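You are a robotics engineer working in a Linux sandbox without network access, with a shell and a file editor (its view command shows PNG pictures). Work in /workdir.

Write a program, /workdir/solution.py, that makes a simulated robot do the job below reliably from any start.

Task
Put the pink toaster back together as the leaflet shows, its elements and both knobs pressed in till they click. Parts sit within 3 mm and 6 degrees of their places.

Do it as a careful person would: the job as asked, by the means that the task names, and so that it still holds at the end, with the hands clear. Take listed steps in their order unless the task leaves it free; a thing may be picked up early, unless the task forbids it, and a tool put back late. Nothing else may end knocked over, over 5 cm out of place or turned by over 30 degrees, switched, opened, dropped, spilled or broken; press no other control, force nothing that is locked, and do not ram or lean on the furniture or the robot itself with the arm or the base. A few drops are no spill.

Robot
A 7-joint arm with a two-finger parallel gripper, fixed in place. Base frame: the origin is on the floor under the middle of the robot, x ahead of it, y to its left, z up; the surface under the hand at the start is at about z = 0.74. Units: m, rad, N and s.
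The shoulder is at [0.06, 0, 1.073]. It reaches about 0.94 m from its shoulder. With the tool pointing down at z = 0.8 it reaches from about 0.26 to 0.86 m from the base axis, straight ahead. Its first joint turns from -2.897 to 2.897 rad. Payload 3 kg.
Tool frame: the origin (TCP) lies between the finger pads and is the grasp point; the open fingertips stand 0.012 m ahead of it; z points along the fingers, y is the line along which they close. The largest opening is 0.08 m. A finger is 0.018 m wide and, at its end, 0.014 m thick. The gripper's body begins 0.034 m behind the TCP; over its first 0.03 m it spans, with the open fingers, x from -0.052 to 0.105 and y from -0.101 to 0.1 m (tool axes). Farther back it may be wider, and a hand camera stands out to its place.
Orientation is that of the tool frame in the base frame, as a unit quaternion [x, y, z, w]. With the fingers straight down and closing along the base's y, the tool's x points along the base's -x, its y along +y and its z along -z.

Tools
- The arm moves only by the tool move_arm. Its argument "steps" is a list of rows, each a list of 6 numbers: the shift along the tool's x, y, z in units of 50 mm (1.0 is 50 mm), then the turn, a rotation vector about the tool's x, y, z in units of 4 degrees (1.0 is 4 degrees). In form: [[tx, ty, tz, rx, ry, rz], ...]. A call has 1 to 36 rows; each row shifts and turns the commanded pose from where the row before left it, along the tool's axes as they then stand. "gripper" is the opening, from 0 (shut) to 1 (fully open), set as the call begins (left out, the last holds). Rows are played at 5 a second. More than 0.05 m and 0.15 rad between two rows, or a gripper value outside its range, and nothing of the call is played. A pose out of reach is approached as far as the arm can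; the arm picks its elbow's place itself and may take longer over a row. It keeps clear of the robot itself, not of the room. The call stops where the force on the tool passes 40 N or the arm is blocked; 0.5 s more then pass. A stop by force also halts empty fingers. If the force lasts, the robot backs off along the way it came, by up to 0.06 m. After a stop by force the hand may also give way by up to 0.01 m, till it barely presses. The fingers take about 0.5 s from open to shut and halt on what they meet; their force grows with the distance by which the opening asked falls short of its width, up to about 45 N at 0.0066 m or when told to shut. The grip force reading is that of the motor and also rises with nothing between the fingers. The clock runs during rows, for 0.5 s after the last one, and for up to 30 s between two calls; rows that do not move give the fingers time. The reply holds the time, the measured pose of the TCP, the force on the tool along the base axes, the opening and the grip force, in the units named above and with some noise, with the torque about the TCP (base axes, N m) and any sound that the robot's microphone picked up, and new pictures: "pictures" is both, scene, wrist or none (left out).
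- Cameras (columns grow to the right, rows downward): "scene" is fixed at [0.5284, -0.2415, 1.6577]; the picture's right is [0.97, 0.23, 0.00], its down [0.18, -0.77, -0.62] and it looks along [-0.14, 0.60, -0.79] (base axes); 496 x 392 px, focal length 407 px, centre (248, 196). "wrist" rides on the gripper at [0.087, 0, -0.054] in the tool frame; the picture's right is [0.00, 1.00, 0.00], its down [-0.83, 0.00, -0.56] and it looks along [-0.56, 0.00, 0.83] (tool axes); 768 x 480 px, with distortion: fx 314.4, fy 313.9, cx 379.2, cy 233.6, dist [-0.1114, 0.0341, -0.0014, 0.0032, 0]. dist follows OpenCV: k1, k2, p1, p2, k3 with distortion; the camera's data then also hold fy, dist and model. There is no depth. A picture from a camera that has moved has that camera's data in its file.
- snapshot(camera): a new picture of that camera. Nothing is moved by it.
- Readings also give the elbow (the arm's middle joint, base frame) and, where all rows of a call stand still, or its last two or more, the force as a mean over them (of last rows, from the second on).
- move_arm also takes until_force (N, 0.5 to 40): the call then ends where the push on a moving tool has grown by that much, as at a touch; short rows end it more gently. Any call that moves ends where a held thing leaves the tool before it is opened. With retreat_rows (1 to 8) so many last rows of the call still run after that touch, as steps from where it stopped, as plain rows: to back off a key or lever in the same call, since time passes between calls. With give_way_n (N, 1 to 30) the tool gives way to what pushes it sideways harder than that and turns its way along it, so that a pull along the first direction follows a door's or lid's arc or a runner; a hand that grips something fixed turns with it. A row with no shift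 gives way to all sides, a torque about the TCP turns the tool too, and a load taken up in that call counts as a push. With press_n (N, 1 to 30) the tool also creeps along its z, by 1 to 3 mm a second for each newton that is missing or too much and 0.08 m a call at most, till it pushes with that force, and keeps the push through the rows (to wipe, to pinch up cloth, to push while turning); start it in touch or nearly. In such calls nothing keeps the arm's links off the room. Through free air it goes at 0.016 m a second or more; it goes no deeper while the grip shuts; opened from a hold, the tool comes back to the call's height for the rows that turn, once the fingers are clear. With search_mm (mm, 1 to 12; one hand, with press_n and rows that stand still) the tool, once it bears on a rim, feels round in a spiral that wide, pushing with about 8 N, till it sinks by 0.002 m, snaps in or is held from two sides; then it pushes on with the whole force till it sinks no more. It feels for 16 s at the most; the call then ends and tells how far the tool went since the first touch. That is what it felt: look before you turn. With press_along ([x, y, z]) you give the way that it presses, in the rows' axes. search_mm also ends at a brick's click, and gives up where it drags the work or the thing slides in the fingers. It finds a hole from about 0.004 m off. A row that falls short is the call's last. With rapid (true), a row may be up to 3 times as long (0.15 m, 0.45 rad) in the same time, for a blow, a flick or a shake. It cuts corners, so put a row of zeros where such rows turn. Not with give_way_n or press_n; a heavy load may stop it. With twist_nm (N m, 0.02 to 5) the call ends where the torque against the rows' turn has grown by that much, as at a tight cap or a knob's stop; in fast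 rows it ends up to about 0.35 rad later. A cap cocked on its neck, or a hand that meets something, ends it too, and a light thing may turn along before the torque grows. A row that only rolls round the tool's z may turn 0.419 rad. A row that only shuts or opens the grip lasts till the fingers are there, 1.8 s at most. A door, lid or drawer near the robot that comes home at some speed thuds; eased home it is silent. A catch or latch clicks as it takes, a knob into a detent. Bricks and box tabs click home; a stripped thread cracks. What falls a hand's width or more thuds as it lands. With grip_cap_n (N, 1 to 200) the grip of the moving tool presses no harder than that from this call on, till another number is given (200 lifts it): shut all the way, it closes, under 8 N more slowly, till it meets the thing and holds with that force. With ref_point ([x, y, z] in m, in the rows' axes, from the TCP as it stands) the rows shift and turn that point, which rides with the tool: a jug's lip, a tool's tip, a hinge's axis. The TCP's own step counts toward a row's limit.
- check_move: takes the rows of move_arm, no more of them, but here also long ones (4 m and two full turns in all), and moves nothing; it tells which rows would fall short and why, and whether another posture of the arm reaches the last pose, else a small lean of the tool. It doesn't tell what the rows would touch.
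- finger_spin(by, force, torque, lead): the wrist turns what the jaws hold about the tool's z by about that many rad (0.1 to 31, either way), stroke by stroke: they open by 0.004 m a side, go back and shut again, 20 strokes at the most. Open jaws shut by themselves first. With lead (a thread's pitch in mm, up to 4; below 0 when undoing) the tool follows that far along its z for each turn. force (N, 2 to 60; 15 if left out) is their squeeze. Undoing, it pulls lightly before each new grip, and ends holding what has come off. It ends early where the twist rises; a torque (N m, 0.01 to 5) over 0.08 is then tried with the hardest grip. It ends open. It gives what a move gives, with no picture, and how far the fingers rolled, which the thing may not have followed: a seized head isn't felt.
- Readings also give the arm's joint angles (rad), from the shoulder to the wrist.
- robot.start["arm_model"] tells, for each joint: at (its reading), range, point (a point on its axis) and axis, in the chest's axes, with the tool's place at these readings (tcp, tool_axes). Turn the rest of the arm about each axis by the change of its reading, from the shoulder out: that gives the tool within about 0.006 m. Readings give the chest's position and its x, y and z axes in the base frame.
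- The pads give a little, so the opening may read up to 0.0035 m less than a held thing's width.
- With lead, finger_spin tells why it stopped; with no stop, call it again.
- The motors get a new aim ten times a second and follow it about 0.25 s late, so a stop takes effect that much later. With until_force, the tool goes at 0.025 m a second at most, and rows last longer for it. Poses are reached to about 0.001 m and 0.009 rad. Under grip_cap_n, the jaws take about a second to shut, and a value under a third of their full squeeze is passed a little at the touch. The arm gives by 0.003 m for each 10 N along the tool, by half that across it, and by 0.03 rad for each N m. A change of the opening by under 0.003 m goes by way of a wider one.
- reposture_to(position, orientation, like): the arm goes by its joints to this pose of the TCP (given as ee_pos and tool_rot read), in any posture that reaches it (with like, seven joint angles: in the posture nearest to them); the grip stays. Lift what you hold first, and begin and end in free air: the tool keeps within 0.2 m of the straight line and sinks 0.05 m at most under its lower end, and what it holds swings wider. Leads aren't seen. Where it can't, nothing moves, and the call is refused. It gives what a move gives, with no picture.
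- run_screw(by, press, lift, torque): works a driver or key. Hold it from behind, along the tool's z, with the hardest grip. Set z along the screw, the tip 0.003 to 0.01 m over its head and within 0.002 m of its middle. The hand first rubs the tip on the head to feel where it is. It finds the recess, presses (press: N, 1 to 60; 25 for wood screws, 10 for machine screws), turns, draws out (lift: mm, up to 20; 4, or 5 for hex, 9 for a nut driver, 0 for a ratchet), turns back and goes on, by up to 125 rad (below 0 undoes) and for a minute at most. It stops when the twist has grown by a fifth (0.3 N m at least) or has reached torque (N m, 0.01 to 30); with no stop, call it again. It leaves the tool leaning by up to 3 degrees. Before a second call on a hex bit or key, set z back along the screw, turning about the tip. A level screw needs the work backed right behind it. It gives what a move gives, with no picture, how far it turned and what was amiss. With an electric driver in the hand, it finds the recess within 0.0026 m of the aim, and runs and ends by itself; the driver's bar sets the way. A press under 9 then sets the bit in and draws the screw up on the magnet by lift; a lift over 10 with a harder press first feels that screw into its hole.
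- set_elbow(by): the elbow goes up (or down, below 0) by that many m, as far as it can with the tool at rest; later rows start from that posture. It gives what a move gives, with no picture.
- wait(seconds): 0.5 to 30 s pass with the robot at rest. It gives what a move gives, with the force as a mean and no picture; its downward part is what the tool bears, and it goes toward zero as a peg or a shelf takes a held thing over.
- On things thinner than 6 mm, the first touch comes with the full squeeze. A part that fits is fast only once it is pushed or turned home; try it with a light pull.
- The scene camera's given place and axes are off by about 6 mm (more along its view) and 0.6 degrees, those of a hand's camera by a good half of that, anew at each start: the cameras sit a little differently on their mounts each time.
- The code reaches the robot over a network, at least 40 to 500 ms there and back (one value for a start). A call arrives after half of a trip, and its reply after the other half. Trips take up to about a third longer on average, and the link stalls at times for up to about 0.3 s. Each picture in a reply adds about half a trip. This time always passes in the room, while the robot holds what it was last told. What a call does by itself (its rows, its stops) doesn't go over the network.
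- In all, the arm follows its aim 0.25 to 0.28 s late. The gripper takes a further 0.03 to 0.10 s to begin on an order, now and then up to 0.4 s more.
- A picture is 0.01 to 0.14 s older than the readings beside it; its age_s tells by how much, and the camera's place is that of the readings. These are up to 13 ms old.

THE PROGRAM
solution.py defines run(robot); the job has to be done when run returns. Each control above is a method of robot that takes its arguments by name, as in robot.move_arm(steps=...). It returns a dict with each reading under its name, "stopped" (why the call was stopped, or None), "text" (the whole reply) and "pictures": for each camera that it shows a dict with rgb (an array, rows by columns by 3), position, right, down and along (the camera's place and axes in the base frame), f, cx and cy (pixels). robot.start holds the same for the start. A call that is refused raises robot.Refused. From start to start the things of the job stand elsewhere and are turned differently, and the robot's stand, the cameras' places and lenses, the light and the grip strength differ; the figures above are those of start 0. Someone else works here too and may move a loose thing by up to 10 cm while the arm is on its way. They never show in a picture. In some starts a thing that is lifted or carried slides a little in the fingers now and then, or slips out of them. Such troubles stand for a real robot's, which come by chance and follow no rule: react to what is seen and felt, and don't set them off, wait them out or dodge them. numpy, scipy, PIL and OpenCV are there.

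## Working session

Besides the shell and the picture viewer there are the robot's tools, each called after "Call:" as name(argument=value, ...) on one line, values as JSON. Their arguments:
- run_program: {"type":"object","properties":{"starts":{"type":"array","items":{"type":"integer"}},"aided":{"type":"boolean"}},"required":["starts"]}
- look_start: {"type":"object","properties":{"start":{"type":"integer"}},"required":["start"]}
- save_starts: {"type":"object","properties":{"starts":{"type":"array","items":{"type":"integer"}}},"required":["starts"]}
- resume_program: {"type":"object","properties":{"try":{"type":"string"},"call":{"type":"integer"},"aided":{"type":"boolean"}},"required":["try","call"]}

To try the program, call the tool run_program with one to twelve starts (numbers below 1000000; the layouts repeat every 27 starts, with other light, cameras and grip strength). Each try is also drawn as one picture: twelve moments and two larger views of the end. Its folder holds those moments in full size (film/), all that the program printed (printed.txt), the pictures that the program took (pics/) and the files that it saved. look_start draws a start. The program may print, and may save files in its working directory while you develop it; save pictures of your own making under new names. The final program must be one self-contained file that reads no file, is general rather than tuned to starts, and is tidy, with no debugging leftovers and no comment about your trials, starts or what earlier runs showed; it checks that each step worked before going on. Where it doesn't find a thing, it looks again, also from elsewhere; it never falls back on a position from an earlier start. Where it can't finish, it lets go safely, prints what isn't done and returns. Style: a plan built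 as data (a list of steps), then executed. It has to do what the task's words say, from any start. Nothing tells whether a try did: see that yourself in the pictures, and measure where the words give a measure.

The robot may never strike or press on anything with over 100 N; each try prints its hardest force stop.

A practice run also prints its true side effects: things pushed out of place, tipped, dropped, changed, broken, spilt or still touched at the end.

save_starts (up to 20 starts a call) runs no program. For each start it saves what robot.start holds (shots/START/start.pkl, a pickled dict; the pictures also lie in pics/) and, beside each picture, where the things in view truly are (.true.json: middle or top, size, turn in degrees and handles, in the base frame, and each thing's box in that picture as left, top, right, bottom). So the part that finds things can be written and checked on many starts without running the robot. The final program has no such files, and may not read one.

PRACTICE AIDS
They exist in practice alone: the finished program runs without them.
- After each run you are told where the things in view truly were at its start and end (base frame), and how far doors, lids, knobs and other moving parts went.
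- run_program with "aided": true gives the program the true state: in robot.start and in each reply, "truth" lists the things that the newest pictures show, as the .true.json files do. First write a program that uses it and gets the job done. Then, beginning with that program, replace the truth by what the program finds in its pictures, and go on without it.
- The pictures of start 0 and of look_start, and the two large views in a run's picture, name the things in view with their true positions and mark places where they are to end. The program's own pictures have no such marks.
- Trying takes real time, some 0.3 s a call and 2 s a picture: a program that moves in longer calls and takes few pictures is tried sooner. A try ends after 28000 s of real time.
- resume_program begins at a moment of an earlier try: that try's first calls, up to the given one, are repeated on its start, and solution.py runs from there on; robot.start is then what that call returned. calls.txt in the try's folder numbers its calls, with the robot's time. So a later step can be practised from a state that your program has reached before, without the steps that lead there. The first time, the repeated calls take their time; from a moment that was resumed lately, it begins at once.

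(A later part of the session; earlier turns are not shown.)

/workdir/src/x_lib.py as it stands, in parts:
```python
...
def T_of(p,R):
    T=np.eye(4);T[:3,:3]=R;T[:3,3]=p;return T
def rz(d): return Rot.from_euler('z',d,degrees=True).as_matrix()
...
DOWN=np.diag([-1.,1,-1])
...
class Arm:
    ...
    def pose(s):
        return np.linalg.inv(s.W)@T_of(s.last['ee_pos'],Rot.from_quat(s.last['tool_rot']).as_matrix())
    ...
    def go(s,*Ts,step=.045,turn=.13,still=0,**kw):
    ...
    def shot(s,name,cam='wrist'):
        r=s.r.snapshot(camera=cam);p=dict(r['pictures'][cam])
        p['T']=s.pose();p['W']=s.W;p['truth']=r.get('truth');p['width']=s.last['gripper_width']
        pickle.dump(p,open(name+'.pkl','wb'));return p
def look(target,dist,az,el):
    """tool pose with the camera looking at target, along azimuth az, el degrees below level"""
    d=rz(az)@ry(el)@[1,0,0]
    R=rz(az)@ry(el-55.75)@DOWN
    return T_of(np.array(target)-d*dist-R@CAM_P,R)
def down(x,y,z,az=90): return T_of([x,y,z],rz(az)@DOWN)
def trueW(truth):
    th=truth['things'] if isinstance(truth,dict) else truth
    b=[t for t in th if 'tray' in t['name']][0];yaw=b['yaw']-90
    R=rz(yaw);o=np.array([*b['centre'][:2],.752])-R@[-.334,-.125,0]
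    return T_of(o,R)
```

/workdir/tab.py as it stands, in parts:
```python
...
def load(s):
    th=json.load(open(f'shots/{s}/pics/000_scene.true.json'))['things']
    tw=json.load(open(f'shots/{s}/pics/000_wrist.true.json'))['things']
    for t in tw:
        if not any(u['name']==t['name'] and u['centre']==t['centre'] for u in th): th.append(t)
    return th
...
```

Call:
run_program(starts=[2], aided=true)

```text
start 2: the program ran to its end; ended at 55 s after 34 calls; force stops 0; side effects: none; picture: runs/004_start2/film.png
truly, at the start (base frame, m): copper spring middle [0.614, 0.391, 0.767], turned 87.0 degrees; copper spring middle [0.445, 0.263, 0.767], turned 38.0 degrees; bread carriage middle [0.475, -0.082, 0.773], turned -90.0 degrees; wire guard middle [0.615, -0.11, 0.79], turned 0.0 degrees; wire guard middle [0.615, -0.18, 0.79], turned 0.0 degrees; pink toaster shell middle [0.633, 0.545, 0.817], turned -90.0 degrees; crumb tray middle [0.495, 0.567, 0.762], turned 0.0 degrees; heating element middle [0.615, 0.043, 0.801], turned 0.0 degrees; heating element middle [0.615, 0.0, 0.801], turned 0.0 degrees; heating element middle [0.615, -0.043, 0.801], turned 0.0 degrees; red lever knob middle [0.429, 0.358, 0.762], turned -172.0 degrees; cream dial middle [0.499, 0.082, 0.761], turned 74.0 degrees; toaster parts board middle [0.562, 0.225, 0.754], turned -90.0 degrees; toaster base middle [0.62, 0.233, 0.81], turned -90.0 degrees; toaster leaflet middle [0.815, -0.085, 0.873], turned -90.0 degrees
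truly, at the end (base frame, m): copper spring middle [0.614, 0.391, 0.767], turned 87.0 degrees; copper spring middle [0.445, 0.263, 0.767], turned 38.0 degrees; bread carriage middle [0.475, -0.082, 0.773], turned -90.0 degrees; wire guard middle [0.615, -0.11, 0.79], turned 0.0 degrees; wire guard middle [0.615, -0.18, 0.79], turned 0.0 degrees; pink toaster shell middle [0.633, 0.545, 0.817], turned -90.0 degrees; crumb tray middle [0.495, 0.567, 0.762], turned 0.0 degrees; heating element middle [0.615, 0.043, 0.801], turned 0.0 degrees; heating element middle [0.615, 0.0, 0.801], turned 0.0 degrees; heating element middle [0.615, -0.043, 0.801], turned 0.0 degrees; red lever knob middle [0.429, 0.358, 0.762], turned -172.0 degrees; cream dial middle [0.499, 0.082, 0.761], turned 74.0 degrees; toaster parts board middle [0.562, 0.225, 0.754], turned -90.0 degrees; toaster base middle [0.62, 0.233, 0.81], turned -90.0 degrees
97644043
el [ 0.233 -0.016  0.192]
go err [-1.2  0.2  3. ] [-0.11  0.    0.  ] at [231.8 -15.9 194.8] F [0.3, 0.2, 0.1] w 0.0798 t 21.8 
[0.051, 0.272, -0.051, 2.004, 0.014, 1.117, -0.007] 34.34302830696106
ca [ 0.315 -0.132  0.134]
go err [ 1.6  0.3 -0.8] [ 0.14  0.06 -0.36] at [ 316.6 -132.1  132.7] F [0.5, -0.2, 0.2] w 0.0798 t 24.6 
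[-0.044, 0.152, -0.129, 2.37, -0.044, 0.951, -0.14] 37.912909269332886
base [0.    0.014 0.191]
go err [ 0.3 -3.3 -0.9] [ 0.01 -0.09  0.14] at [  0.3  10.4 190.3] F [-0.1, -0.6, -0.1] w 0.0798 t 28.2 
[0.262, 0.585, 0.105, 1.527, 0.086, 1.431, 0.33] 42.441168785095215
base2 [-0.    -0.115  0.156]
go err [-0.6 -0.6  0.3] [-0.24  0.36 -0.07] at [  -0.6 -116.1  156.2] F [0.6, 0.5, 0.2] w 0.0798 t 31.4 
[0.431, 0.077, 0.037, 2.536, -0.4, 0.305, 0.836] 46.306549310684204
base3 [-0.053 -0.053  0.184]
go err [-1.4  0.2 -0.6] [ 0.29 -0.1   0.15] at [-54.5 -52.9 183.6] F [0.5, -0.1, 0.5] w 0.0798 t 34.8 
[0.501, 0.264, 0.037, 2.103, -0.162, 0.752, 1.435] 50.305155515670776
base4 [ 0.053 -0.053  0.184]
go err [-0.3  0.4  1.6] [ 0.08  0.01 -0.04] at [ 52.8 -52.7 185.8] F [-0.1, -0.3, 0.6] w 0.0798 t 39.4 
[0.166, 0.127, 0.168, 2.316, 0.04, 0.611, -0.485] 55.412874698638916
shell [-0.312  0.01   0.271]
go err [ 56.1  -9.7 -12.7] [3.47 1.53 6.95] at [-255.9    0.3  258.8] F [-0.7, 0.8, -0.4] w 0.0798 t 42.9 
[0.618, 1.105, 0.187, 0.461, 0.003, 1.799, 0.597] 60.82241916656494
tray [-0.334 -0.122  0.114]
go err [ 2.9 -0.6 -1.4] [-0.   -0.04 -0.34] at [-331.1 -123.   112.8] F [-0.1, -0.9, 0.6] w 0.0798 t 46.2 
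[0.737, 0.859, 0.185, 1.295, 0.054, 1.157, 0.85] 64.54614162445068
shell2 [-0.181 -0.051  0.221]
go err [-1.5  0.   0.2] [-0.07  0.1   0.14] at [-182.8  -51.2  221.4] F [0.3, 0.2, -0.8] w 0.0798 t 50.0 
[0.37, 0.367, 0.325, 1.911, -0.066, 0.709, -0.339] 68.92216682434082
small [-0.12  -0.127  0.114]
go err [-1.4 -0.7 -1.3] [ 0.11 -0.24 -0.09] at [-121.4 -128.1  112.9] F [-0.5, 0.0, -1.0] w 0.0798 t 53.8 
[0.478, 0.429, 0.18, 2.028, 0.089, 0.894, 0.588] 72.8643786907196
time_s: 53.8
ee_pos: [0.4919, 0.3544, 0.8649]
tool_rot: [0.001, 0.992, -0.002, -0.123]
contact_force: [-0.5, 0.0, -1.0]
mean force: [-0.65, -0.2, -0.37]
torque: [0.01, 0.0, -0.02]
gripper_width: 0.0798
grip_force: 0.0
joint angles: [0.478, 0.429, 0.18, 2.028, 0.089, 0.894, 0.588]
elbow: [0.2329, 0.1066, 1.3281]
joints allow a turn about the tool's z of: [1.571, -4.887]
chest position: [-0.0, -0.0, 1.0732]
chest axes: [[1.0, 0.0, 0.0], [0.0, 1.0, 0.0], [0.0, 0.0, 1.0]]
```

```bash
cd /workdir; ls runs/004_start2 runs/004_start2/pics | head -70; head -c 2500 runs/004_start2/printed.txt; head -5 runs/004_start2/calls.txt | cut -c1-300; python3 - <<'E'
import pickle,numpy as np
from PIL import Image
L=lambda n:pickle.load(open(f'runs/004_start2/{n}.pkl','rb'))['rgb']
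Image.fromarray(np.vstack([np.hstack([L('leaf'),L('leaf1')]),np.hstack([L('leaf2'),L('leaf3')]),np.hstack([L('leaf4'),L('leaf5')])])).save('v/a.png')
E
```

```text
runs/004_start2:
base.pkl
base2.pkl
base3.pkl
base4.pkl
ca.pkl
calls.txt
el.pkl
film
film.png
gu.pkl
leaf.pkl
leaf1.pkl
leaf2.pkl
leaf3.pkl
leaf4.pkl
leaf5.pkl
pics
printed.txt
shell.pkl
shell2.pkl
small.pkl
solution.py
tray.pkl

runs/004_start2/pics:
000_scene.json
000_scene.png
000_wrist.json
000_wrist.png
002_wrist.json
002_wrist.png
005_wrist.json
005_wrist.png
007_wrist.json
007_wrist.png
009_wrist.json
009_wrist.png
012_wrist.json
012_wrist.png
015_wrist.json
015_wrist.png
017_wrist.json
017_wrist.png
020_wrist.json
020_wrist.png
022_wrist.json
022_wrist.png
025_wrist.json
025_wrist.png
027_wrist.json
027_wrist.png
030_wrist.json
030_wrist.png
032_wrist.json
032_wrist.png
035_wrist.json
035_wrist.png
037_wrist.json
037_wrist.png
040_wrist.json
040_wrist.png
042_wrist.json
042_wrist.png
[[ 2.22044605e-16  1.00000000e+00  0.00000000e+00  6.20000000e-01]
 [-1.00000000e+00  2.22044605e-16 -0.00000000e+00  2.33000000e-01]
 [-0.00000000e+00  0.00000000e+00  1.00000000e+00  7.52000000e-01]
 [ 0.00000000e+00  0.00000000e+00  0.00000000e+00  1.00000000e+00]]
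leaf [ 0.318 -0.01   0.3  ]
go err [ 1.5 -1.9 -1.1] [ 0.1  -0.04  0.23] at [319.5 -11.7 298.5] F [-0.2, 0.0, -0.3] w 0.0798 t 2.0 
[0.007, -0.098, -0.169, 2.358, 0.087, 0.524, -0.236] 9.899753332138062
leaf1 [0.21  0.131 0.238]
go err [-1.7  1.6 -0. ] [-0.13  0.04 -0.23] at [208.3 132.8 237.8] F [0.1, -0.3, 0.0] w 0.0798 t 5.1 
[0.127, 0.372, -0.096, 1.901, 0.037, 0.51, 0.017] 13.728617906570435
leaf2 [0.32  0.131 0.238]
go err [-0.7  0.5  2.3] [-0.02  0.04 -0.23] at [319.3 131.7 240.1] F [0.1, 0.4, -0.4] w 0.0798 t 7.8 
[-0.054, 0.38, -0.079, 1.88, 0.141, 0.527, -0.227] 16.97511076927185
leaf3 [0.43  0.131 0.238]
go err [ 2.4  2.1 -0.9] [-0.02  0.    0.  ] at [432.4 133.3 236.9] F [-0.2, -0.5, 0.3] w 0.0798 t 10.3 
[-0.232, 0.457, -0.065, 1.761, 0.23, 0.588, -0.456] 20.247764825820923
leaf4 [0.22  0.111 0.198]
go err [ 0.2 -2.6  0.9] [ 0.03 -0.16  0.45] at [220.2 108.6 198.4] F [0.3, 0.7, 0.1] w 0.0798 t 13.3 
[0.091, 0.41, -0.075, 1.887, 0.04, 0.656, -0.012] 23.588624477386475
leaf5 [0.4   0.101 0.178]
go err [-1.5  0.5 -1.3] [ 0.03  0.01 -0.11] at [398.5 101.7 176.2] F [-0.4, 0.3, 0.0] w 0.0798 t 16.3 
[-0.169, 0.483, -0.089, 1.831, 0.141, 0.651, -0.349] 27.22952938079834
gu [ 0.38  -0.009  0.173]
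go err [-0.1  0.7 -1.4] [-0.   -0.11  0.01] at [379.9  -8.5 171.6] F [0.6, -0.6, -0.9] w 0.0798 t 19.1 
[-0.106, 0.377, -0.148, 1.918, -0.009, 1.091, -0.244] 30.54102897644043
el [ 0.233 -0.016  0.192]
go err [-1.2  0.2  3. ] [-0.11  0.    0.  ] at [231.8 -15.9 194.8] F [0.3, 0.2, 0.1] w 0.0798 t 21.8 
[0.051, 0.272, -0.051, 2.004, 0.014, 1.117, -0.007] 34.34302830696106
ca [ 0.315 -0.132  0.134]
go err [ 1.6  0.3 -0.8] [ 0.14  0.06 -0.36] at [ 316.6 -132.1  132.7] F [0.5, -0.2, 0.2] w 0.0798 t 24.6 
[-0.044, 0.152, -0.129, 2.37, -0.044, 0.951, -0.14] 37.912909269332886
base [0.    0.014 0.191]
go err [ 0.3 -3.3 -0.9] [ 0.01 -0.09  0.14] at [  0.3  10.4 190.3] F [-0.1, -0.6, -0.1] w 0.0798 t 28.2 
[0.262, 0.585, 0.105, 1.527, 0.086, 1.431, 0.33] 42.441168785095215
base2 [-0.    -0.115  0.156]
go err [-0.6 -0.6  0.3] [-0.24  0.36 -0.07] at [  -0.6 -116.1  156.2] F [0.6, 0.5, 0.2] w 0.0798 t 31.4 
[0.431, 0.077, 0.037, 2.536, -0.4, 0.305, 0.836] 46.306549310684204
base3 [-0.053 -0.053  0.184]
go er1 2.0 s move_arm
2 2.4 s snapshot
3 5.1 s move_arm
4 5.6 s snapshot
5 7.8 s move_arm
```

View /workdir/v/a.png

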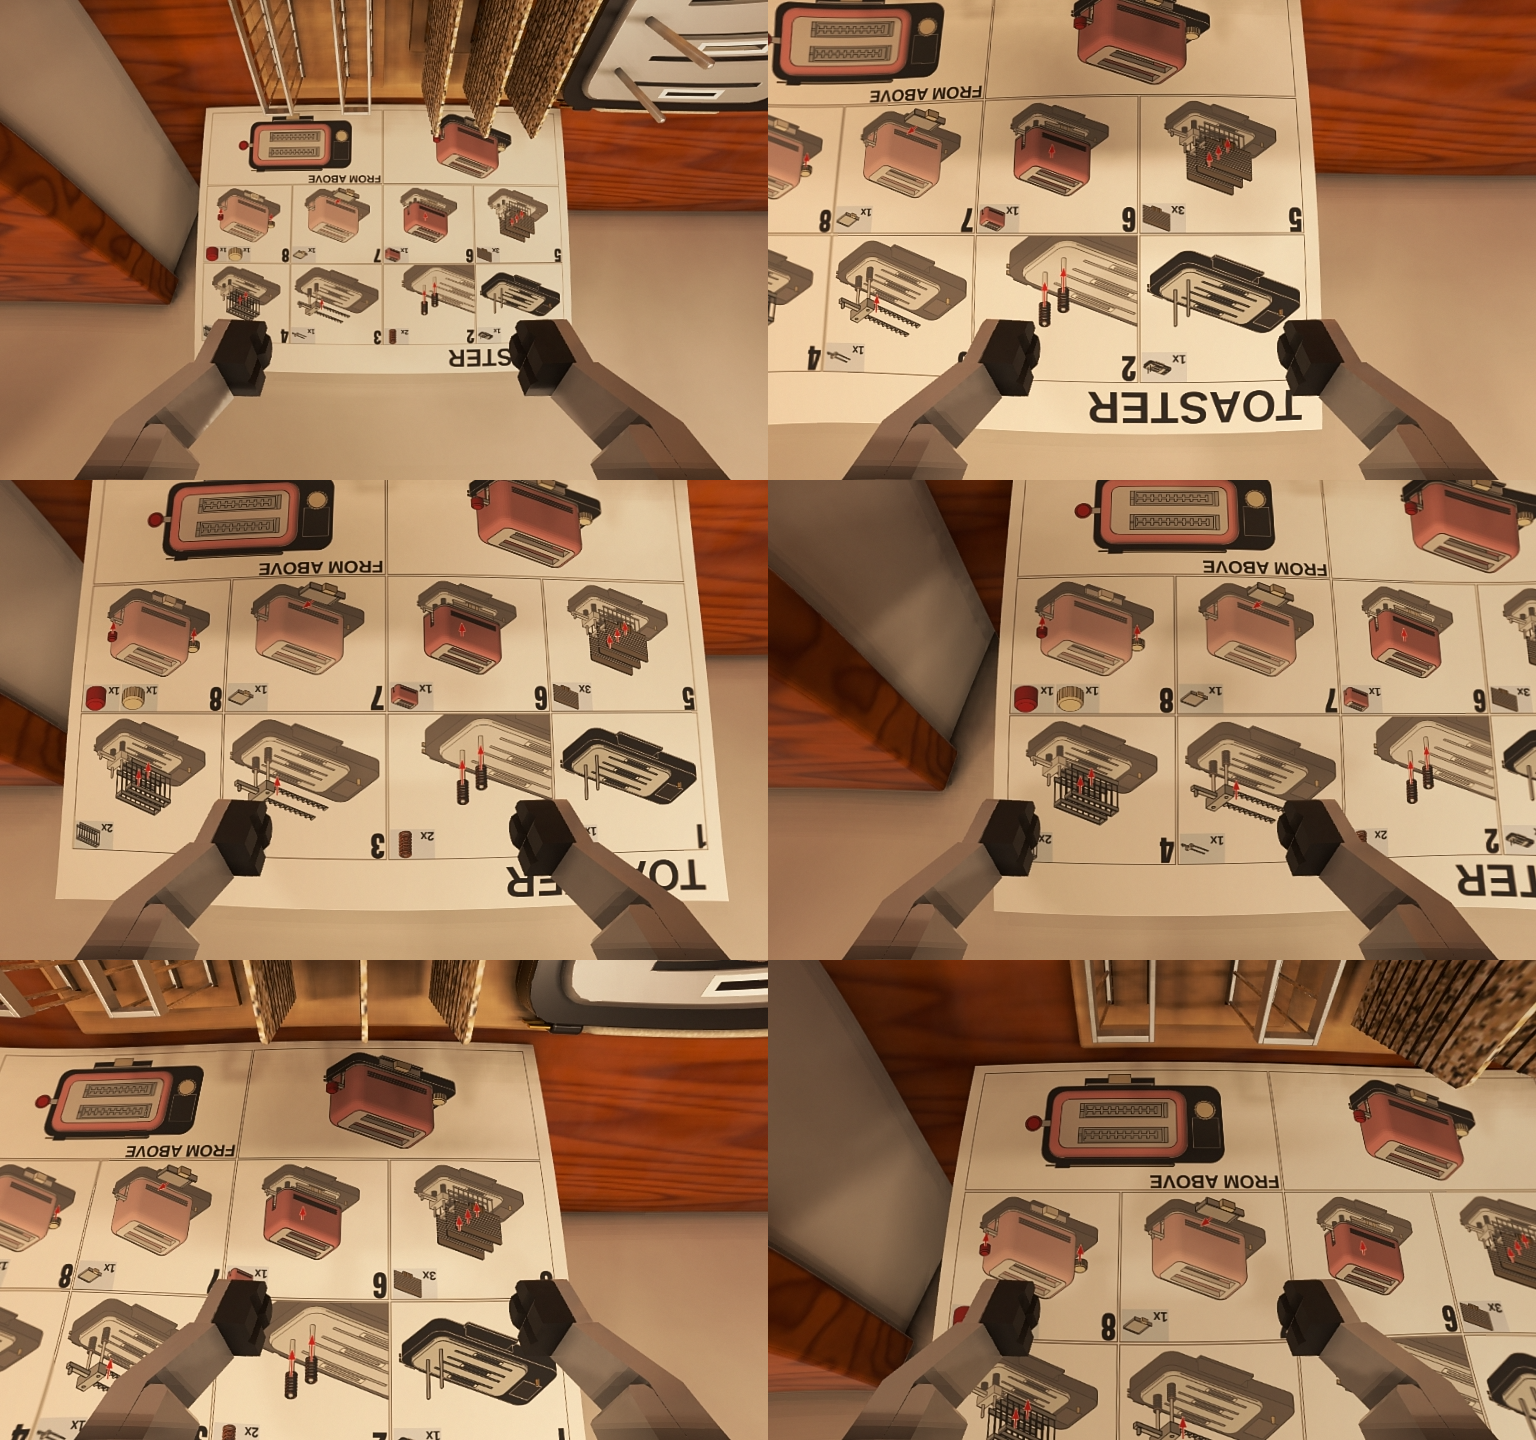

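```bash
cd /workdir; cat > vw.py <<'E'
import pickle,numpy as np,sys,cv2
from PIL import Image
def L(n): return pickle.load(open(n if n.endswith('.pkl') else n+'.pkl','rb'))
def grid(ims,cols,out='v/a.png',flip=True):
    ims=[i[::-1,::-1] if flip else i for i in ims]
    h=max(i.shape[0] for i in ims);w=max(i.shape[1] for i in ims)
    rows=-(-len(ims)//cols);M=np.zeros((rows*h,cols*w,3),np.uint8)
    for k,i in enumerate(ims):
        if i.ndim==2: i=np.dstack([i]*3)
        M[k//cols*h:k//cols*h+i.shape[0],k%cols*w:k%cols*w+i.shape[1]]=i
    Image.fromarray(M).save(out)
def zoom(im,box,k): return cv2.resize(np.ascontiguousarray(im[box[1]:box[3],box[0]:box[2]]),None,fx=k,fy=k,interpolation=cv2.INTER_CUBIC)
E
python3 - <<'E'
from vw import *
D='runs/004_start2/'
grid([zoom(L(D+'leaf2')['rgb'],(60,0,730,390),2.2)],1)
grid([L(D+n)['rgb'] for n in ['base','base2','base3','base4']],2,'v/b.png')
grid([L(D+n)['rgb'] for n in ['gu','el','ca','shell','tray','shell2']],2,'v/c.png')
E
```

```text
(no output)
```

View /workdir/v/a.png

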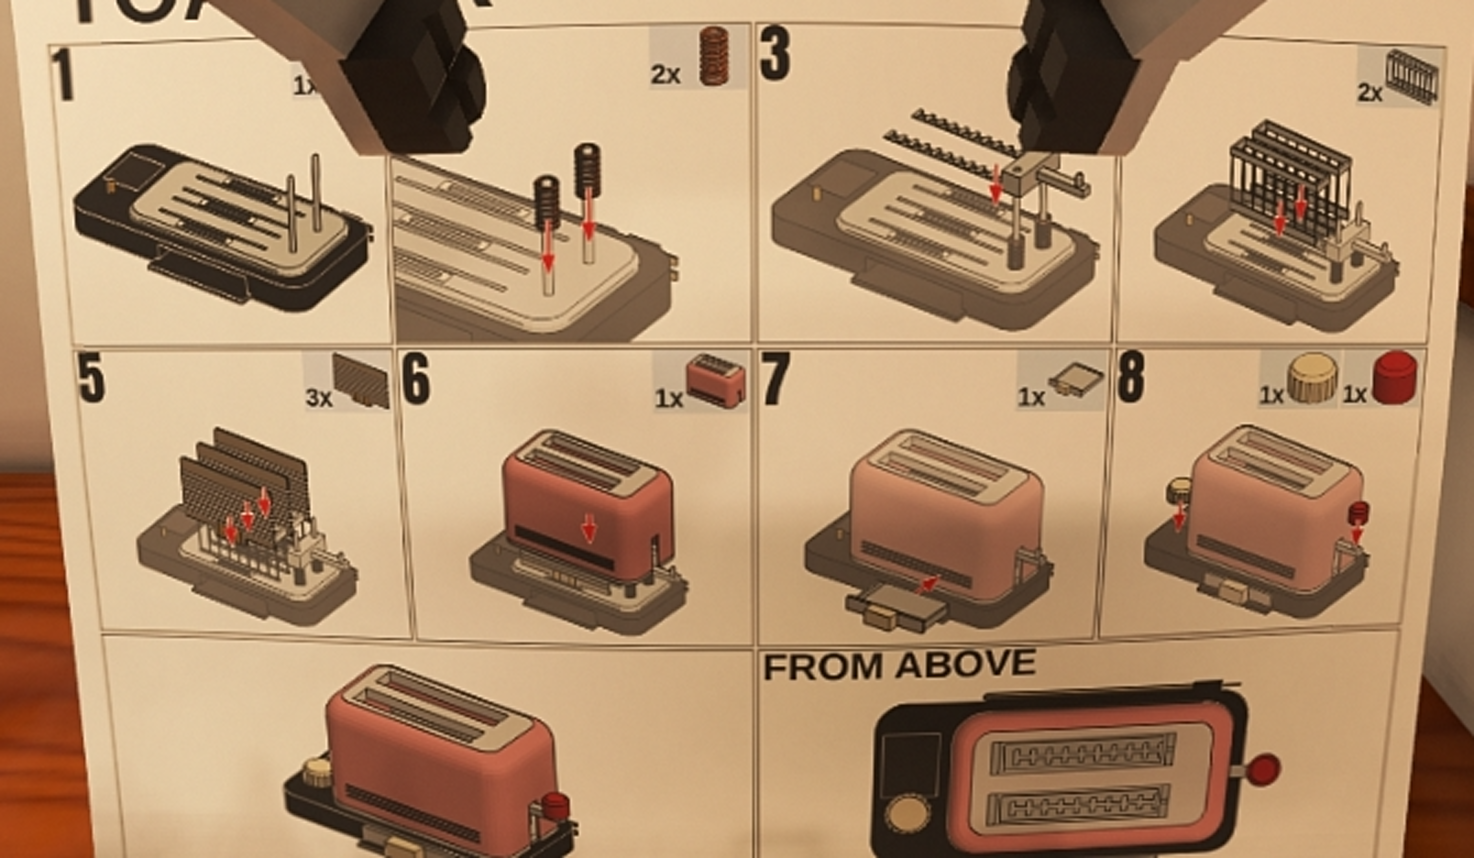

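View /workdir/v/b.png

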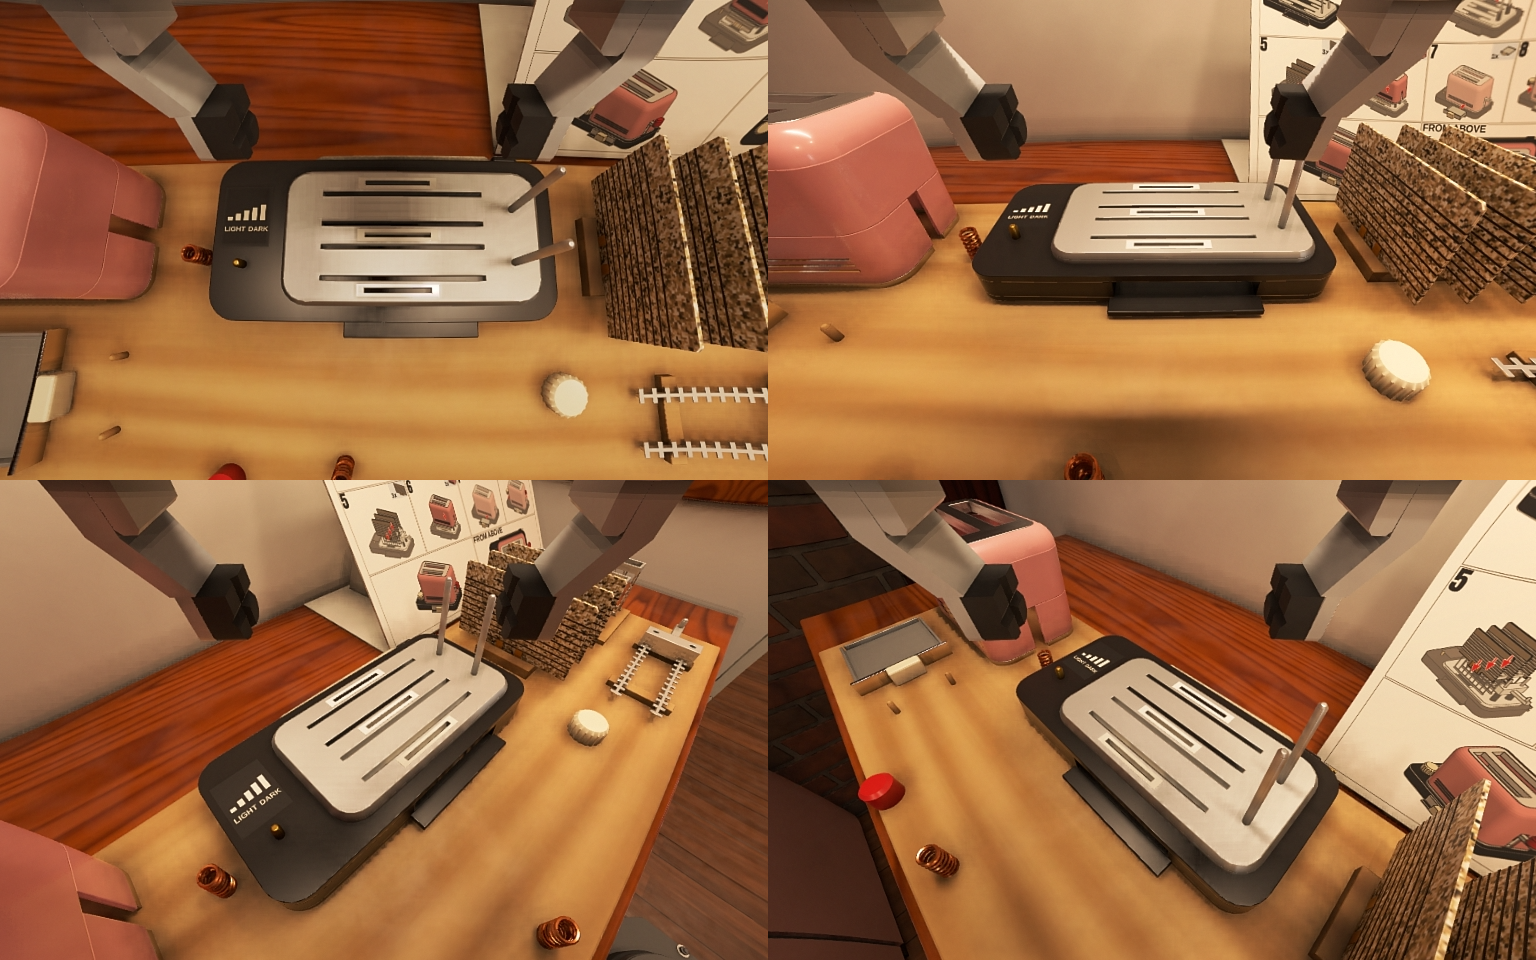

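View /workdir/v/c.png

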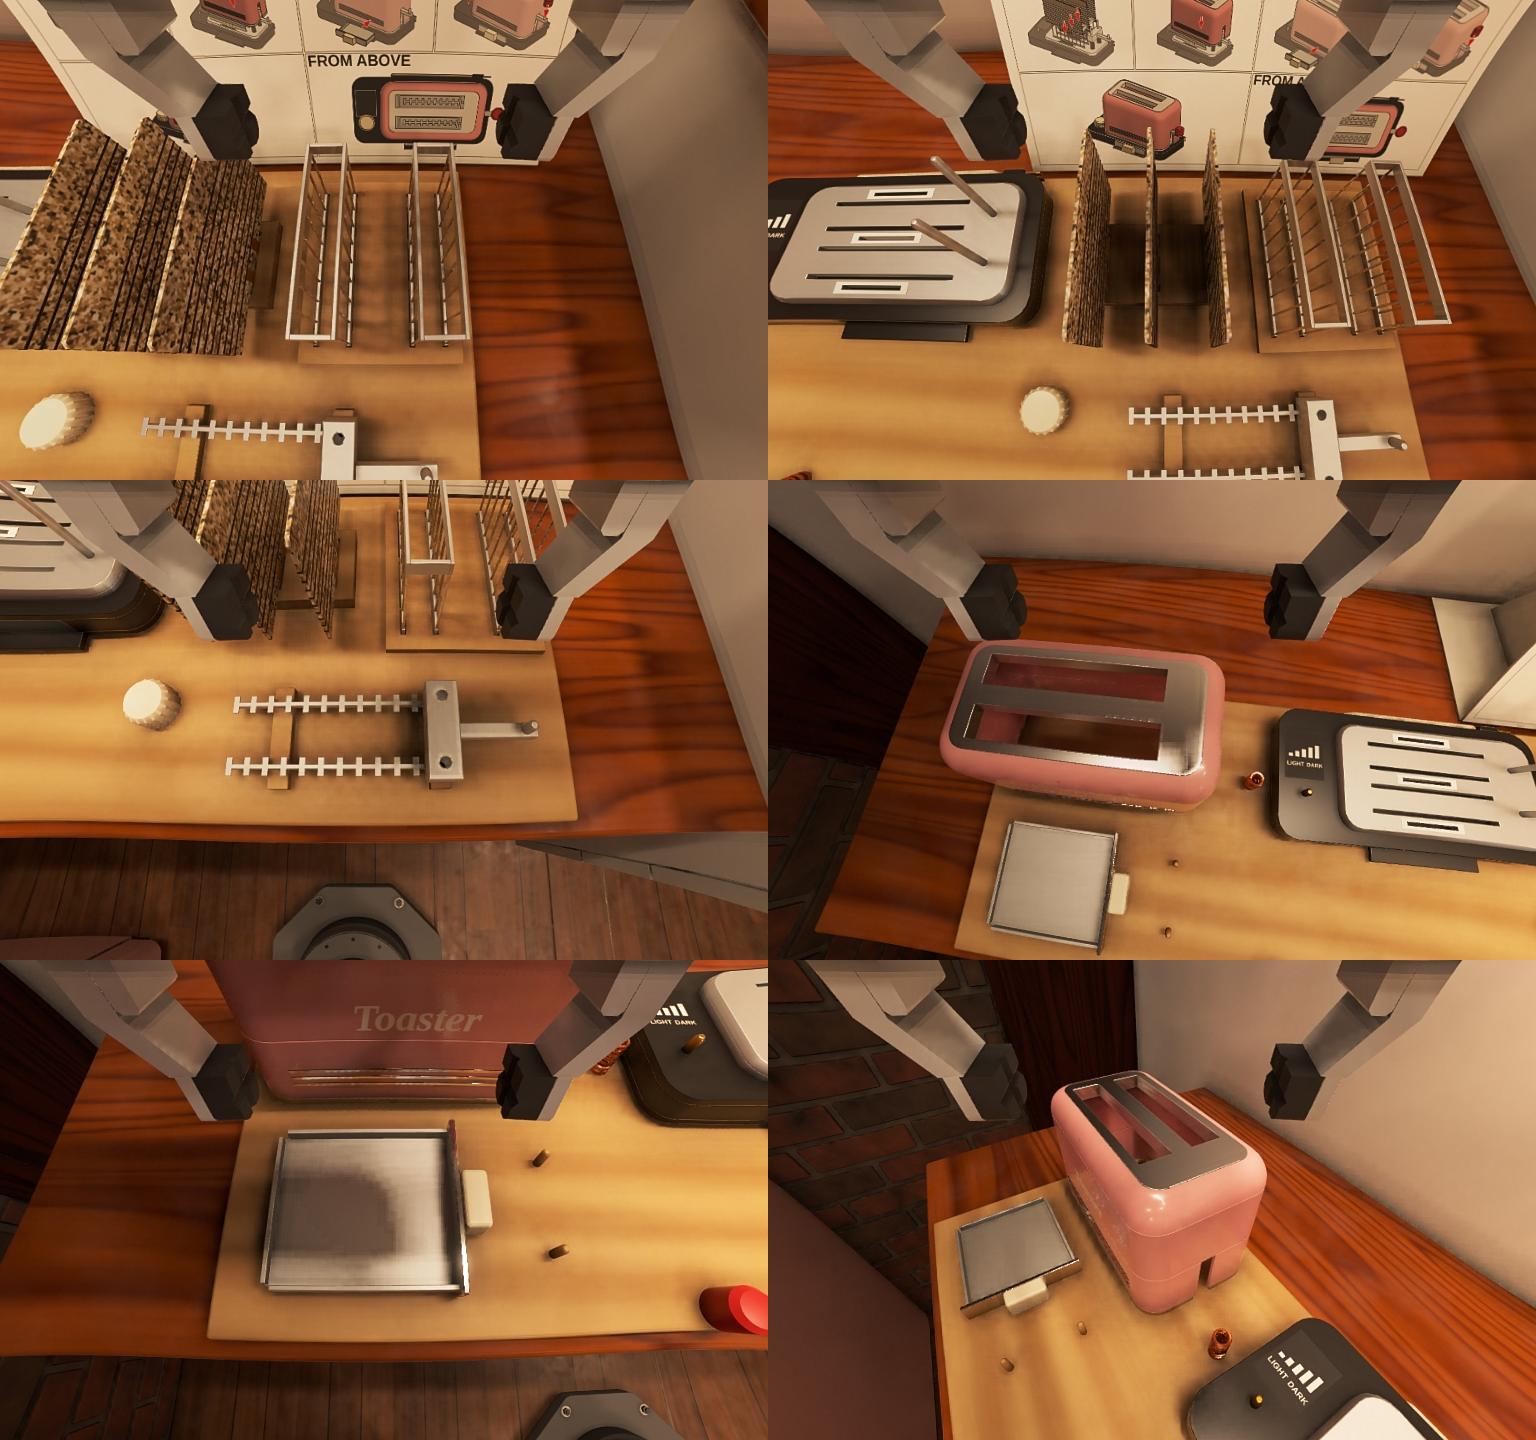

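```bash
cd /workdir; cat > geo.py <<'E'
import numpy as np,cv2,pickle,glob
from scipy.spatial.transform import Rotation as Rot
from scipy.optimize import least_squares
from vw import *
exec(open('/workdir/src/x_lib.py').read())
def camT(p):
    "nominal camera pose in W"
    R=np.array([p['right'],p['down'],p['along']]).T
    U,_,V=np.linalg.svd(R)
    return np.linalg.inv(p['W'])@T_of(p['position'],U@V)
def D6(x): return T_of(x[:3],Rot.from_rotvec(x[3:6]).as_matrix())
def Kof(p): return np.array([[p['f'],0,p['cx']],[0,p.get('fy',p['f']),p['cy']],[0,0,1.]]),np.array(p.get('dist',[0]*5),float)
def undist(p,uv):
    K,d=Kof(p)
    return cv2.undistortPointsIter(np.array(uv,float).reshape(-1,1,2),K,d,None,None,(3,50,1e-9)).reshape(-1,2)
def proj(p,C,X):
    X=np.asarray(X,float);c=(X-C[:3,3])@C[:3,:3];x=c[...,0]/c[...,2];y=c[...,1]/c[...,2]
    K,d=Kof(p);r=x*x+y*y;k=1+d[0]*r+d[1]*r*r
    u=x*k+2*d[2]*x*y+d[3]*(r+2*x*x);v=y*k+d[2]*(r+2*y*y)+2*d[3]*x*y
    return np.stack([u*K[0,0]+K[0,2],v*K[1,1]+K[1,2]],-1)
def ortho(p,C,o,ex,ey,xr,yr,res=.0002):
    xs=np.arange(xr[0],xr[1],res)+res/2;ys=np.arange(yr[1],yr[0],-res)-res/2
    X=np.array(o)+xs[None,:,None]*np.array(ex)+ys[:,None,None]*np.array(ey)
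    uv=proj(p,C,X).astype(np.float32)
    return cv2.remap(p['rgb'],uv[...,0],uv[...,1],cv2.INTER_CUBIC)
def ticks(im,xr,yr,res,step=.01):
    im=im.copy()
    for x in np.arange(np.ceil(xr[0]/step),xr[1]/step)*step:
        u=int(round((x-xr[0])/res));cv2.line(im,(u,0),(u,6),(0,255,0));cv2.putText(im,'%d'%round(x*1e3),(u-10,18),0,.35,(0,255,0))
        for y in np.arange(np.ceil(yr[0]/step),yr[1]/step)*step:
            v=int(round((yr[1]-y)/res));cv2.circle(im,(u,v),1,(0,255,0),-1)
    for y in np.arange(np.ceil(yr[0]/step),yr[1]/step)*step:
        v=int(round((yr[1]-y)/res));cv2.putText(im,'%d'%round(y*1e3),(2,v+4),0,.35,(0,255,0))
    return im
def tri(obs):
    "obs: (pic,C,uv)"
    A=np.zeros((3,3));b=np.zeros(3)
    for p,C,uv in obs:
        d=C[:3,:3]@[*undist(p,[uv])[0],1];d/=np.linalg.norm(d);M=np.eye(3)-np.outer(d,d);A+=M;b+=M@C[:3,3]
    X=np.linalg.solve(A,b)
    return X,[float(np.linalg.norm(proj(p,C,X)-uv).round(1)) for p,C,uv in obs]
def calib(P):
    sift=cv2.SIFT_create(contrastThreshold=.015);F=[]
    for p in P:
        g=cv2.cvtColor(p['rgb'],cv2.COLOR_RGB2GRAY);m=np.full(g.shape,255,np.uint8);m[315:,:290]=0;m[315:,490:]=0
        k,d=sift.detectAndCompute(g,m);uv=np.array([q.pt for q in k])-.25;F.append((np.c_[undist(p,uv),np.ones(len(uv))],d))
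    M=[];bf=cv2.BFMatcher();Cs=[camT(p) for p in P]
    for i in range(len(P)):
        for j in range(i):
            if np.linalg.norm(Cs[i][:3,3]-Cs[j][:3,3])<.02: continue
            m=[a for a,b in bf.knnMatch(F[i][1],F[j][1],k=2) if a.distance<.7*b.distance]
            if len(m)>5: M.append((i,j,F[i][0][[a.queryIdx for a in m]],F[j][0][[a.trainIdx for a in m]]))
    def res(x):
        o=[];D=D6(x)
        for i,j,a,b in M:
            T=np.linalg.inv(Cs[i]@D)@Cs[j]@D;t=T[:3,3]
            E=np.array([[0,-t[2],t[1]],[t[2],0,-t[0]],[-t[1],t[0],0]])@T[:3,:3]
            l=b@E.T;k=a@E;o.append((a*l).sum(1)/np.sqrt((l[:,:2]**2).sum(1)+(k[:,:2]**2).sum(1))*314)
        return np.concatenate(o)
    x=np.zeros(6)
    for s in (3,1,.4): r=least_squares(res,x,loss='cauchy',f_scale=s,x_scale=.001);x=r.x
    e=res(x);print(len(e),np.median(abs(res(np.zeros(6)))),np.median(abs(e)),(x*1e3).round(2),(np.sqrt(np.diag(np.linalg.inv(r.jac.T@r.jac)))*.3e3).round(2))
    return x
E
python3 - <<'E'
from geo import *
P=[L(f) for f in sorted(glob.glob('runs/004_start2/*.pkl'))]
x=calib(P);np.save('cal2.npy',x)
for p in P[:6]:
    M=np.linalg.inv(p['T'])@camT(p);print(M[:3,3].round(4),Rot.from_matrix(M[:3,:3]).as_rotvec().round(4),p['age_s'])
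print({k:v for k,v in P[0].items() if k not in('rgb','truth','T','W')})
for s in range(8):
    d=pickle.load(open(f'shots/{s}/start.pkl','rb'));p=d['pictures']['wrist'];p['W']=np.eye(4)
    M=np.linalg.inv(T_of(d['ee_pos'],Rot.from_quat(d['tool_rot']).as_matrix()))@camT(p);print(M[:3,3].round(4),Rot.from_matrix(M[:3,:3]).as_rotvec().round(4),p['f'],p['fy'],p['cx'],p['cy'],p['dist'],p['rgb'].shape,d['pictures']['scene']['f'],d['pictures']['scene']['rgb'].shape)
E
```

```text
7057 1.0754244072186272 0.3455194903832612 [-3.99  2.35  3.09 -4.59  3.33 -0.16] [0.06 0.04 0.04 0.09 0.12 0.04]
[ 0.0866 -0.0003 -0.0537] [-0.4672 -0.4685  1.5206] 0.029
[ 0.0866 -0.0002 -0.0535] [-0.4656 -0.4662  1.5205] 0.042
[ 0.0864 -0.0003 -0.0534] [-0.4673 -0.4687  1.5196] 0.045
[ 0.0867 -0.0002 -0.0535] [-0.467  -0.4663  1.5207] 0.044
[ 0.0866 -0.0001 -0.0536] [-0.4671 -0.4678  1.5197] 0.02
[ 0.0865 -0.0005 -0.0534] [-0.4664 -0.4681  1.5206] 0.026
{'position': array([0.5735, 0.2324, 1.0268]), 'right': array([-0.0016,  1.    , -0.0025]), 'down': array([0.9849, 0.002 , 0.1733]), 'along': array([ 0.1733, -0.0021, -0.9849]), 'f': 314.4, 'cx': 379.2, 'cy': 233.6, 'fy': 313.9, 'dist': array([-0.1114,  0.0341, -0.0014,  0.0032,  0.    ]), 'model': 'radial', 'age_s': 0.029, 'width': 0.0798}
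[ 0.0861  0.     -0.0534] [-0.4659 -0.4703  1.5189] 314.4 313.9 379.2 233.6 [-0.1114  0.0341 -0.0014  0.0032  0.    ] (480, 768, 3) 407.4 (392, 496, 3)
[ 0.0864  0.0002 -0.0536] [-0.4664 -0.4669  1.5213] 314.4 313.9 379.2 233.6 [-0.1114  0.0341 -0.0014  0.0032  0.    ] (480, 768, 3) 459.7 (392, 496, 3)
[ 0.0866 -0.0005 -0.0536] [-0.4665 -0.4678  1.5203] 314.4 313.9 379.2 233.6 [-0.1114  0.0341 -0.0014  0.0032  0.    ] (480, 768, 3) 433.9 (392, 496, 3)
[ 0.0865 -0.0003 -0.0535] [-0.4677 -0.4688  1.5192] 314.4 313.9 379.2 233.6 [-0.1114  0.0341 -0.0014  0.0032  0.    ] (480, 768, 3) 538.5 (392, 496, 3)
[ 0.087  -0.0004 -0.0534] [-0.4678 -0.4672  1.5199] 314.4 313.9 379.2 233.6 [-0.1114  0.0341 -0.0014  0.0032  0.    ] (480, 768, 3) 438.9 (392, 496, 3)
[ 0.0838  0.0001 -0.0487] [-0.4683 -0.4675  1.5199] 314.4 313.9 379.2 233.6 [-0.1114  0.0341 -0.0014  0.0032  0.    ] (480, 768, 3) 443.4 (392, 496, 3)
[ 0.0868  0.0004 -0.0536] [-0.468  -0.4682  1.519 ] 314.4 313.9 379.2 233.6 [-0.1114  0.0341 -0.0014  0.0032  0.    ] (480, 768, 3) 412.7 (392, 496, 3)
[ 0.0862  0.0004 -0.0534] [-0.4685 -0.469   1.5217] 314.4 313.9 379.2 233.6 [-0.1114  0.0341 -0.0014  0.0032  0.    ] (480, 768, 3) 416.5 (392, 496, 3)
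```

```bash
cd /workdir; python3 - <<'E'
from geo import *
x=np.load('cal2.npy');D='runs/004_start2/'
P={n:L(D+n) for n in ['base','base2','base3','base4','el','shell']}
C={n:camT(p)@D6(x) for n,p in P.items()}
def sweep(names,xr,yr,zs):
    out=[]
    for z in zs:
        G=[cv2.cvtColor(ortho(P[n],C[n],[0,0,z],[1,0,0],[0,1,0],xr,yr,.0005),7).astype(float) for n in names]
        G=[g-cv2.GaussianBlur(g,(0,0),5) for g in G];G=[g/g.std() for g in G]
        out.append(np.mean([(G[i]*G[j]).mean() for i in range(len(G)) for j in range(i)]))
    i=np.argmax(out);return zs[i],out[i]
N=['base','base2','base3','base4']
print('plate',sweep(N,(-.05,.07),(-.04,.05),np.arange(.02,.06,.00025)))
print('label',sweep(N,(-.13,-.09),(0,.04),np.arange(.02,.06,.00025)))
z=sweep(N,(-.05,.07),(-.04,.05),np.arange(.02,.06,.00025))[0]
xr,yr=(-.15,.15),(-.085,.08)
grid([ticks(ortho(P['base'],C['base'],[0,0,z],[1,0,0],[0,1,0],xr,yr),xr,yr,.0002)],1,flip=False)
E
```

```text
plate (np.float64(0.03775000000000002), np.float64(0.8645370550611505))
label (np.float64(0.03025000000000001), np.float64(0.9009638992228369))
```

View /workdir/v/a.png

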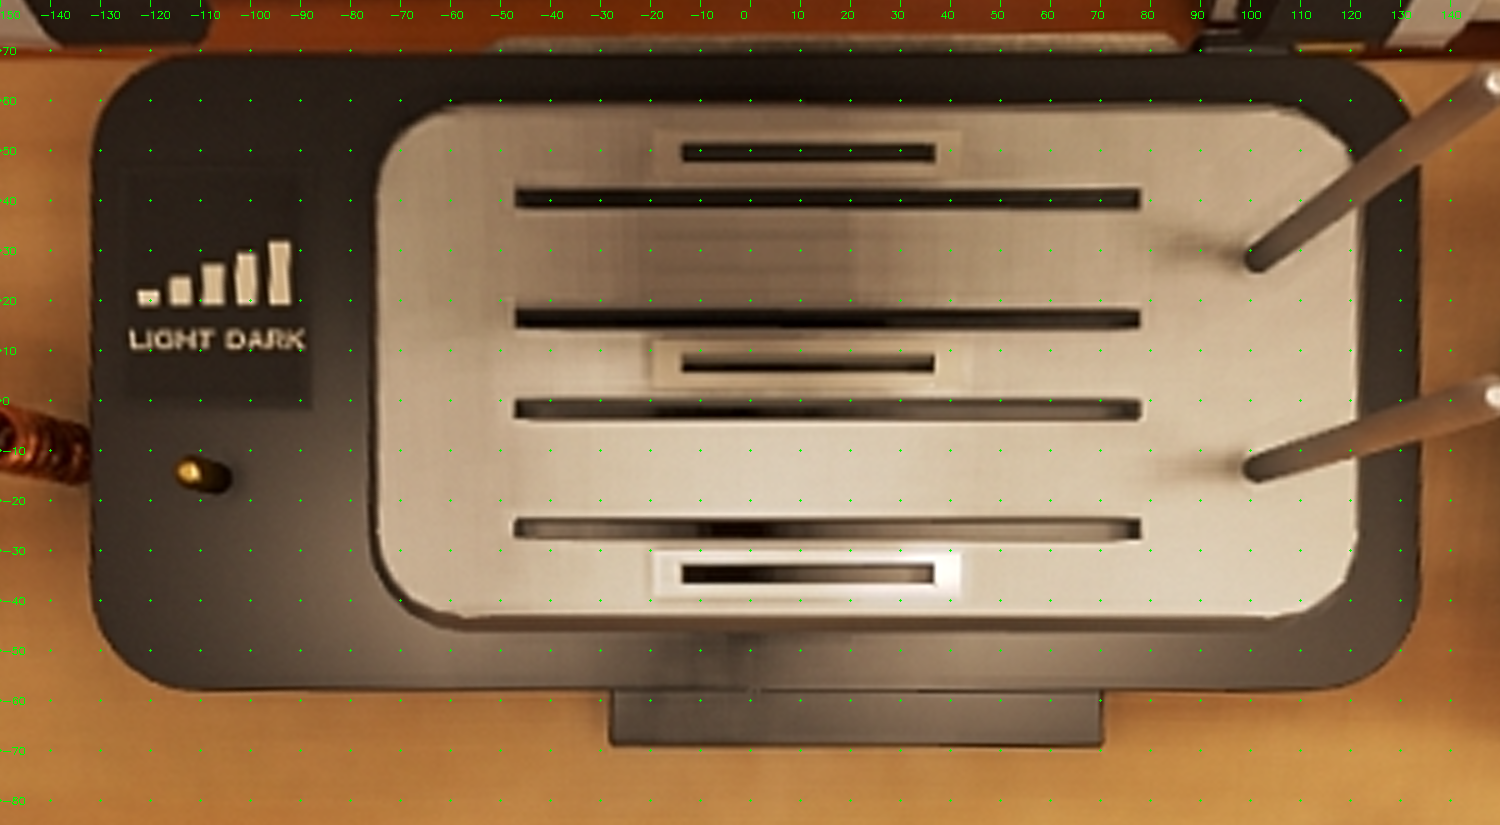

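```bash
cd /workdir; cat > src/e2.py <<'E'
def run(robot):
    a=Arm(robot);a.W=trueW(robot.start['truth'])
    def raw(rows,**k):
        a.last=robot.move_arm(steps=rows,**k);P=a.pose();print('raw',rows[0],len(rows),(P[:3,3]*1e3).round(1),np.degrees(Rot.from_matrix(P[:3,:3]@(rz(90)@DOWN).T).as_rotvec()).round(2),a.last['contact_force'])
    T=down(0,-.1,.2)
    a.go(T);a.go(T);a.go(T);a.go(T)
    for i in range(3): raw([[0]*6])
    for i in range(6): raw([[.006,0,0,0,0,0]])
    for i in range(6): raw([[-.006,0,0,0,0,0]])
    for i in range(4): raw([[0,.01,0,0,0,0]])
    for i in range(4): raw([[0,-.01,0,0,0,0]])
    for i in range(4): raw([[0,0,0,0,0,.05]])
    for i in range(4): raw([[0,0,0,0,0,-.05]])
    for i in range(4): raw([[0,0,.2,0,0,0]])
    for i in range(4): raw([[0,0,-.04,0,0,0]]*5)
    raw([[0,0,.04,0,0,0]]*20,until_force=5)
    raw([[0,0,-.04,0,0,0]]*20)
    raw([[0,0,0,0,0,0]]*20)
    print(a.last['text'])
    print(robot.check_move(steps=[[0,0,0,0,0,0],[-20,0,0,0,0,0]]))
    V=[('g1',(.413,-.005,.04),.17,170,50),('g2',(.38,-.03,.04),.17,90,40),('g3',(.343,-.005,.05),.15,90,85),
       ('c1',(.36,-.145,.02),.14,90,80),('c2',(.36,-.145,.015),.16,90,35),('c3',(.36,-.145,.015),.17,160,40),
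       ('e1',(.19,-.005,.04),.2,20,40),('b1',(.02,-.06,.012),.16,90,33),('b2',(.1,.007,.07),.17,90,40),
       ('k1',(-.125,-.191,.01),.13,90,45),('t1',(-.28,-.125,.01),.16,170,40),('t2',(-.29,-.125,.01),.15,100,38),('s1',(-.312,.013,.13),.16,110,55)]
    for n,tg,d,az,el in V:
        T=look(tg,d,az,el);P=a.pose()
        U=P.copy();U[2,3]=max(P[2,3],.18);T2=T.copy();T2[2,3]=max(T[2,3],.18)
        a.go(U,T2,T,still=2,until_force=20);a.shot(n)
E
cat src/x_lib.py src/e2.py > solution.py; python3 -c "
exec(open('src/x_lib.py').read())
V=[('g1',(.413,-.005,.04),.17,170,50),('g2',(.38,-.03,.04),.17,90,40),('g3',(.343,-.005,.05),.15,90,85),
       ('c1',(.36,-.145,.02),.14,90,80),('c2',(.36,-.145,.015),.16,90,35),('c3',(.36,-.145,.015),.17,160,40),
       ('e1',(.19,-.005,.04),.2,20,40),('b1',(.02,-.06,.012),.16,90,33),('b2',(.1,.007,.07),.17,90,40),
       ('k1',(-.125,-.191,.01),.13,90,45),('t1',(-.28,-.125,.01),.16,170,40),('t2',(-.29,-.125,.01),.15,100,38),('s1',(-.312,.013,.13),.16,110,55)]
for n,tg,d,az,el in V: print(n,look(tg,d,az,el)[:3,3].round(3))"
```

```text
g1 [ 0.43  -0.008  0.125]
g2 [ 0.38  -0.062  0.121]
g3 [0.343 0.031 0.11 ]
c1 [ 0.36  -0.112  0.073]
c2 [ 0.36  -0.176  0.087]
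c3 [ 0.39  -0.156  0.096]
e1 [ 0.138 -0.024  0.14 ]
b1 [ 0.02  -0.093  0.083]
b2 [ 0.1   -0.025  0.151]
k1 [-0.125 -0.187  0.065]
t1 [-0.256 -0.129  0.084]
t2 [-0.287 -0.144  0.077]
s1 [-0.311  0.009  0.208]
```

```bash
cd /workdir; sed -i "s/('c1',(.36,-.145,.02),.14/('c1',(.36,-.145,.02),.175/; s/('t1',(-.28,-.125,.01),.16,170/('t1',(-.28,-.15,.01),.16,150/; s/('g3',(.343,-.005,.05),.15/('g3',(.343,-.005,.05),.165/; s/('c3',(.36,-.145,.015),.17/('c3',(.36,-.17,.015),.18/" src/e2.py; cat src/x_lib.py src/e2.py > solution.py
```

```text
(no output)
```

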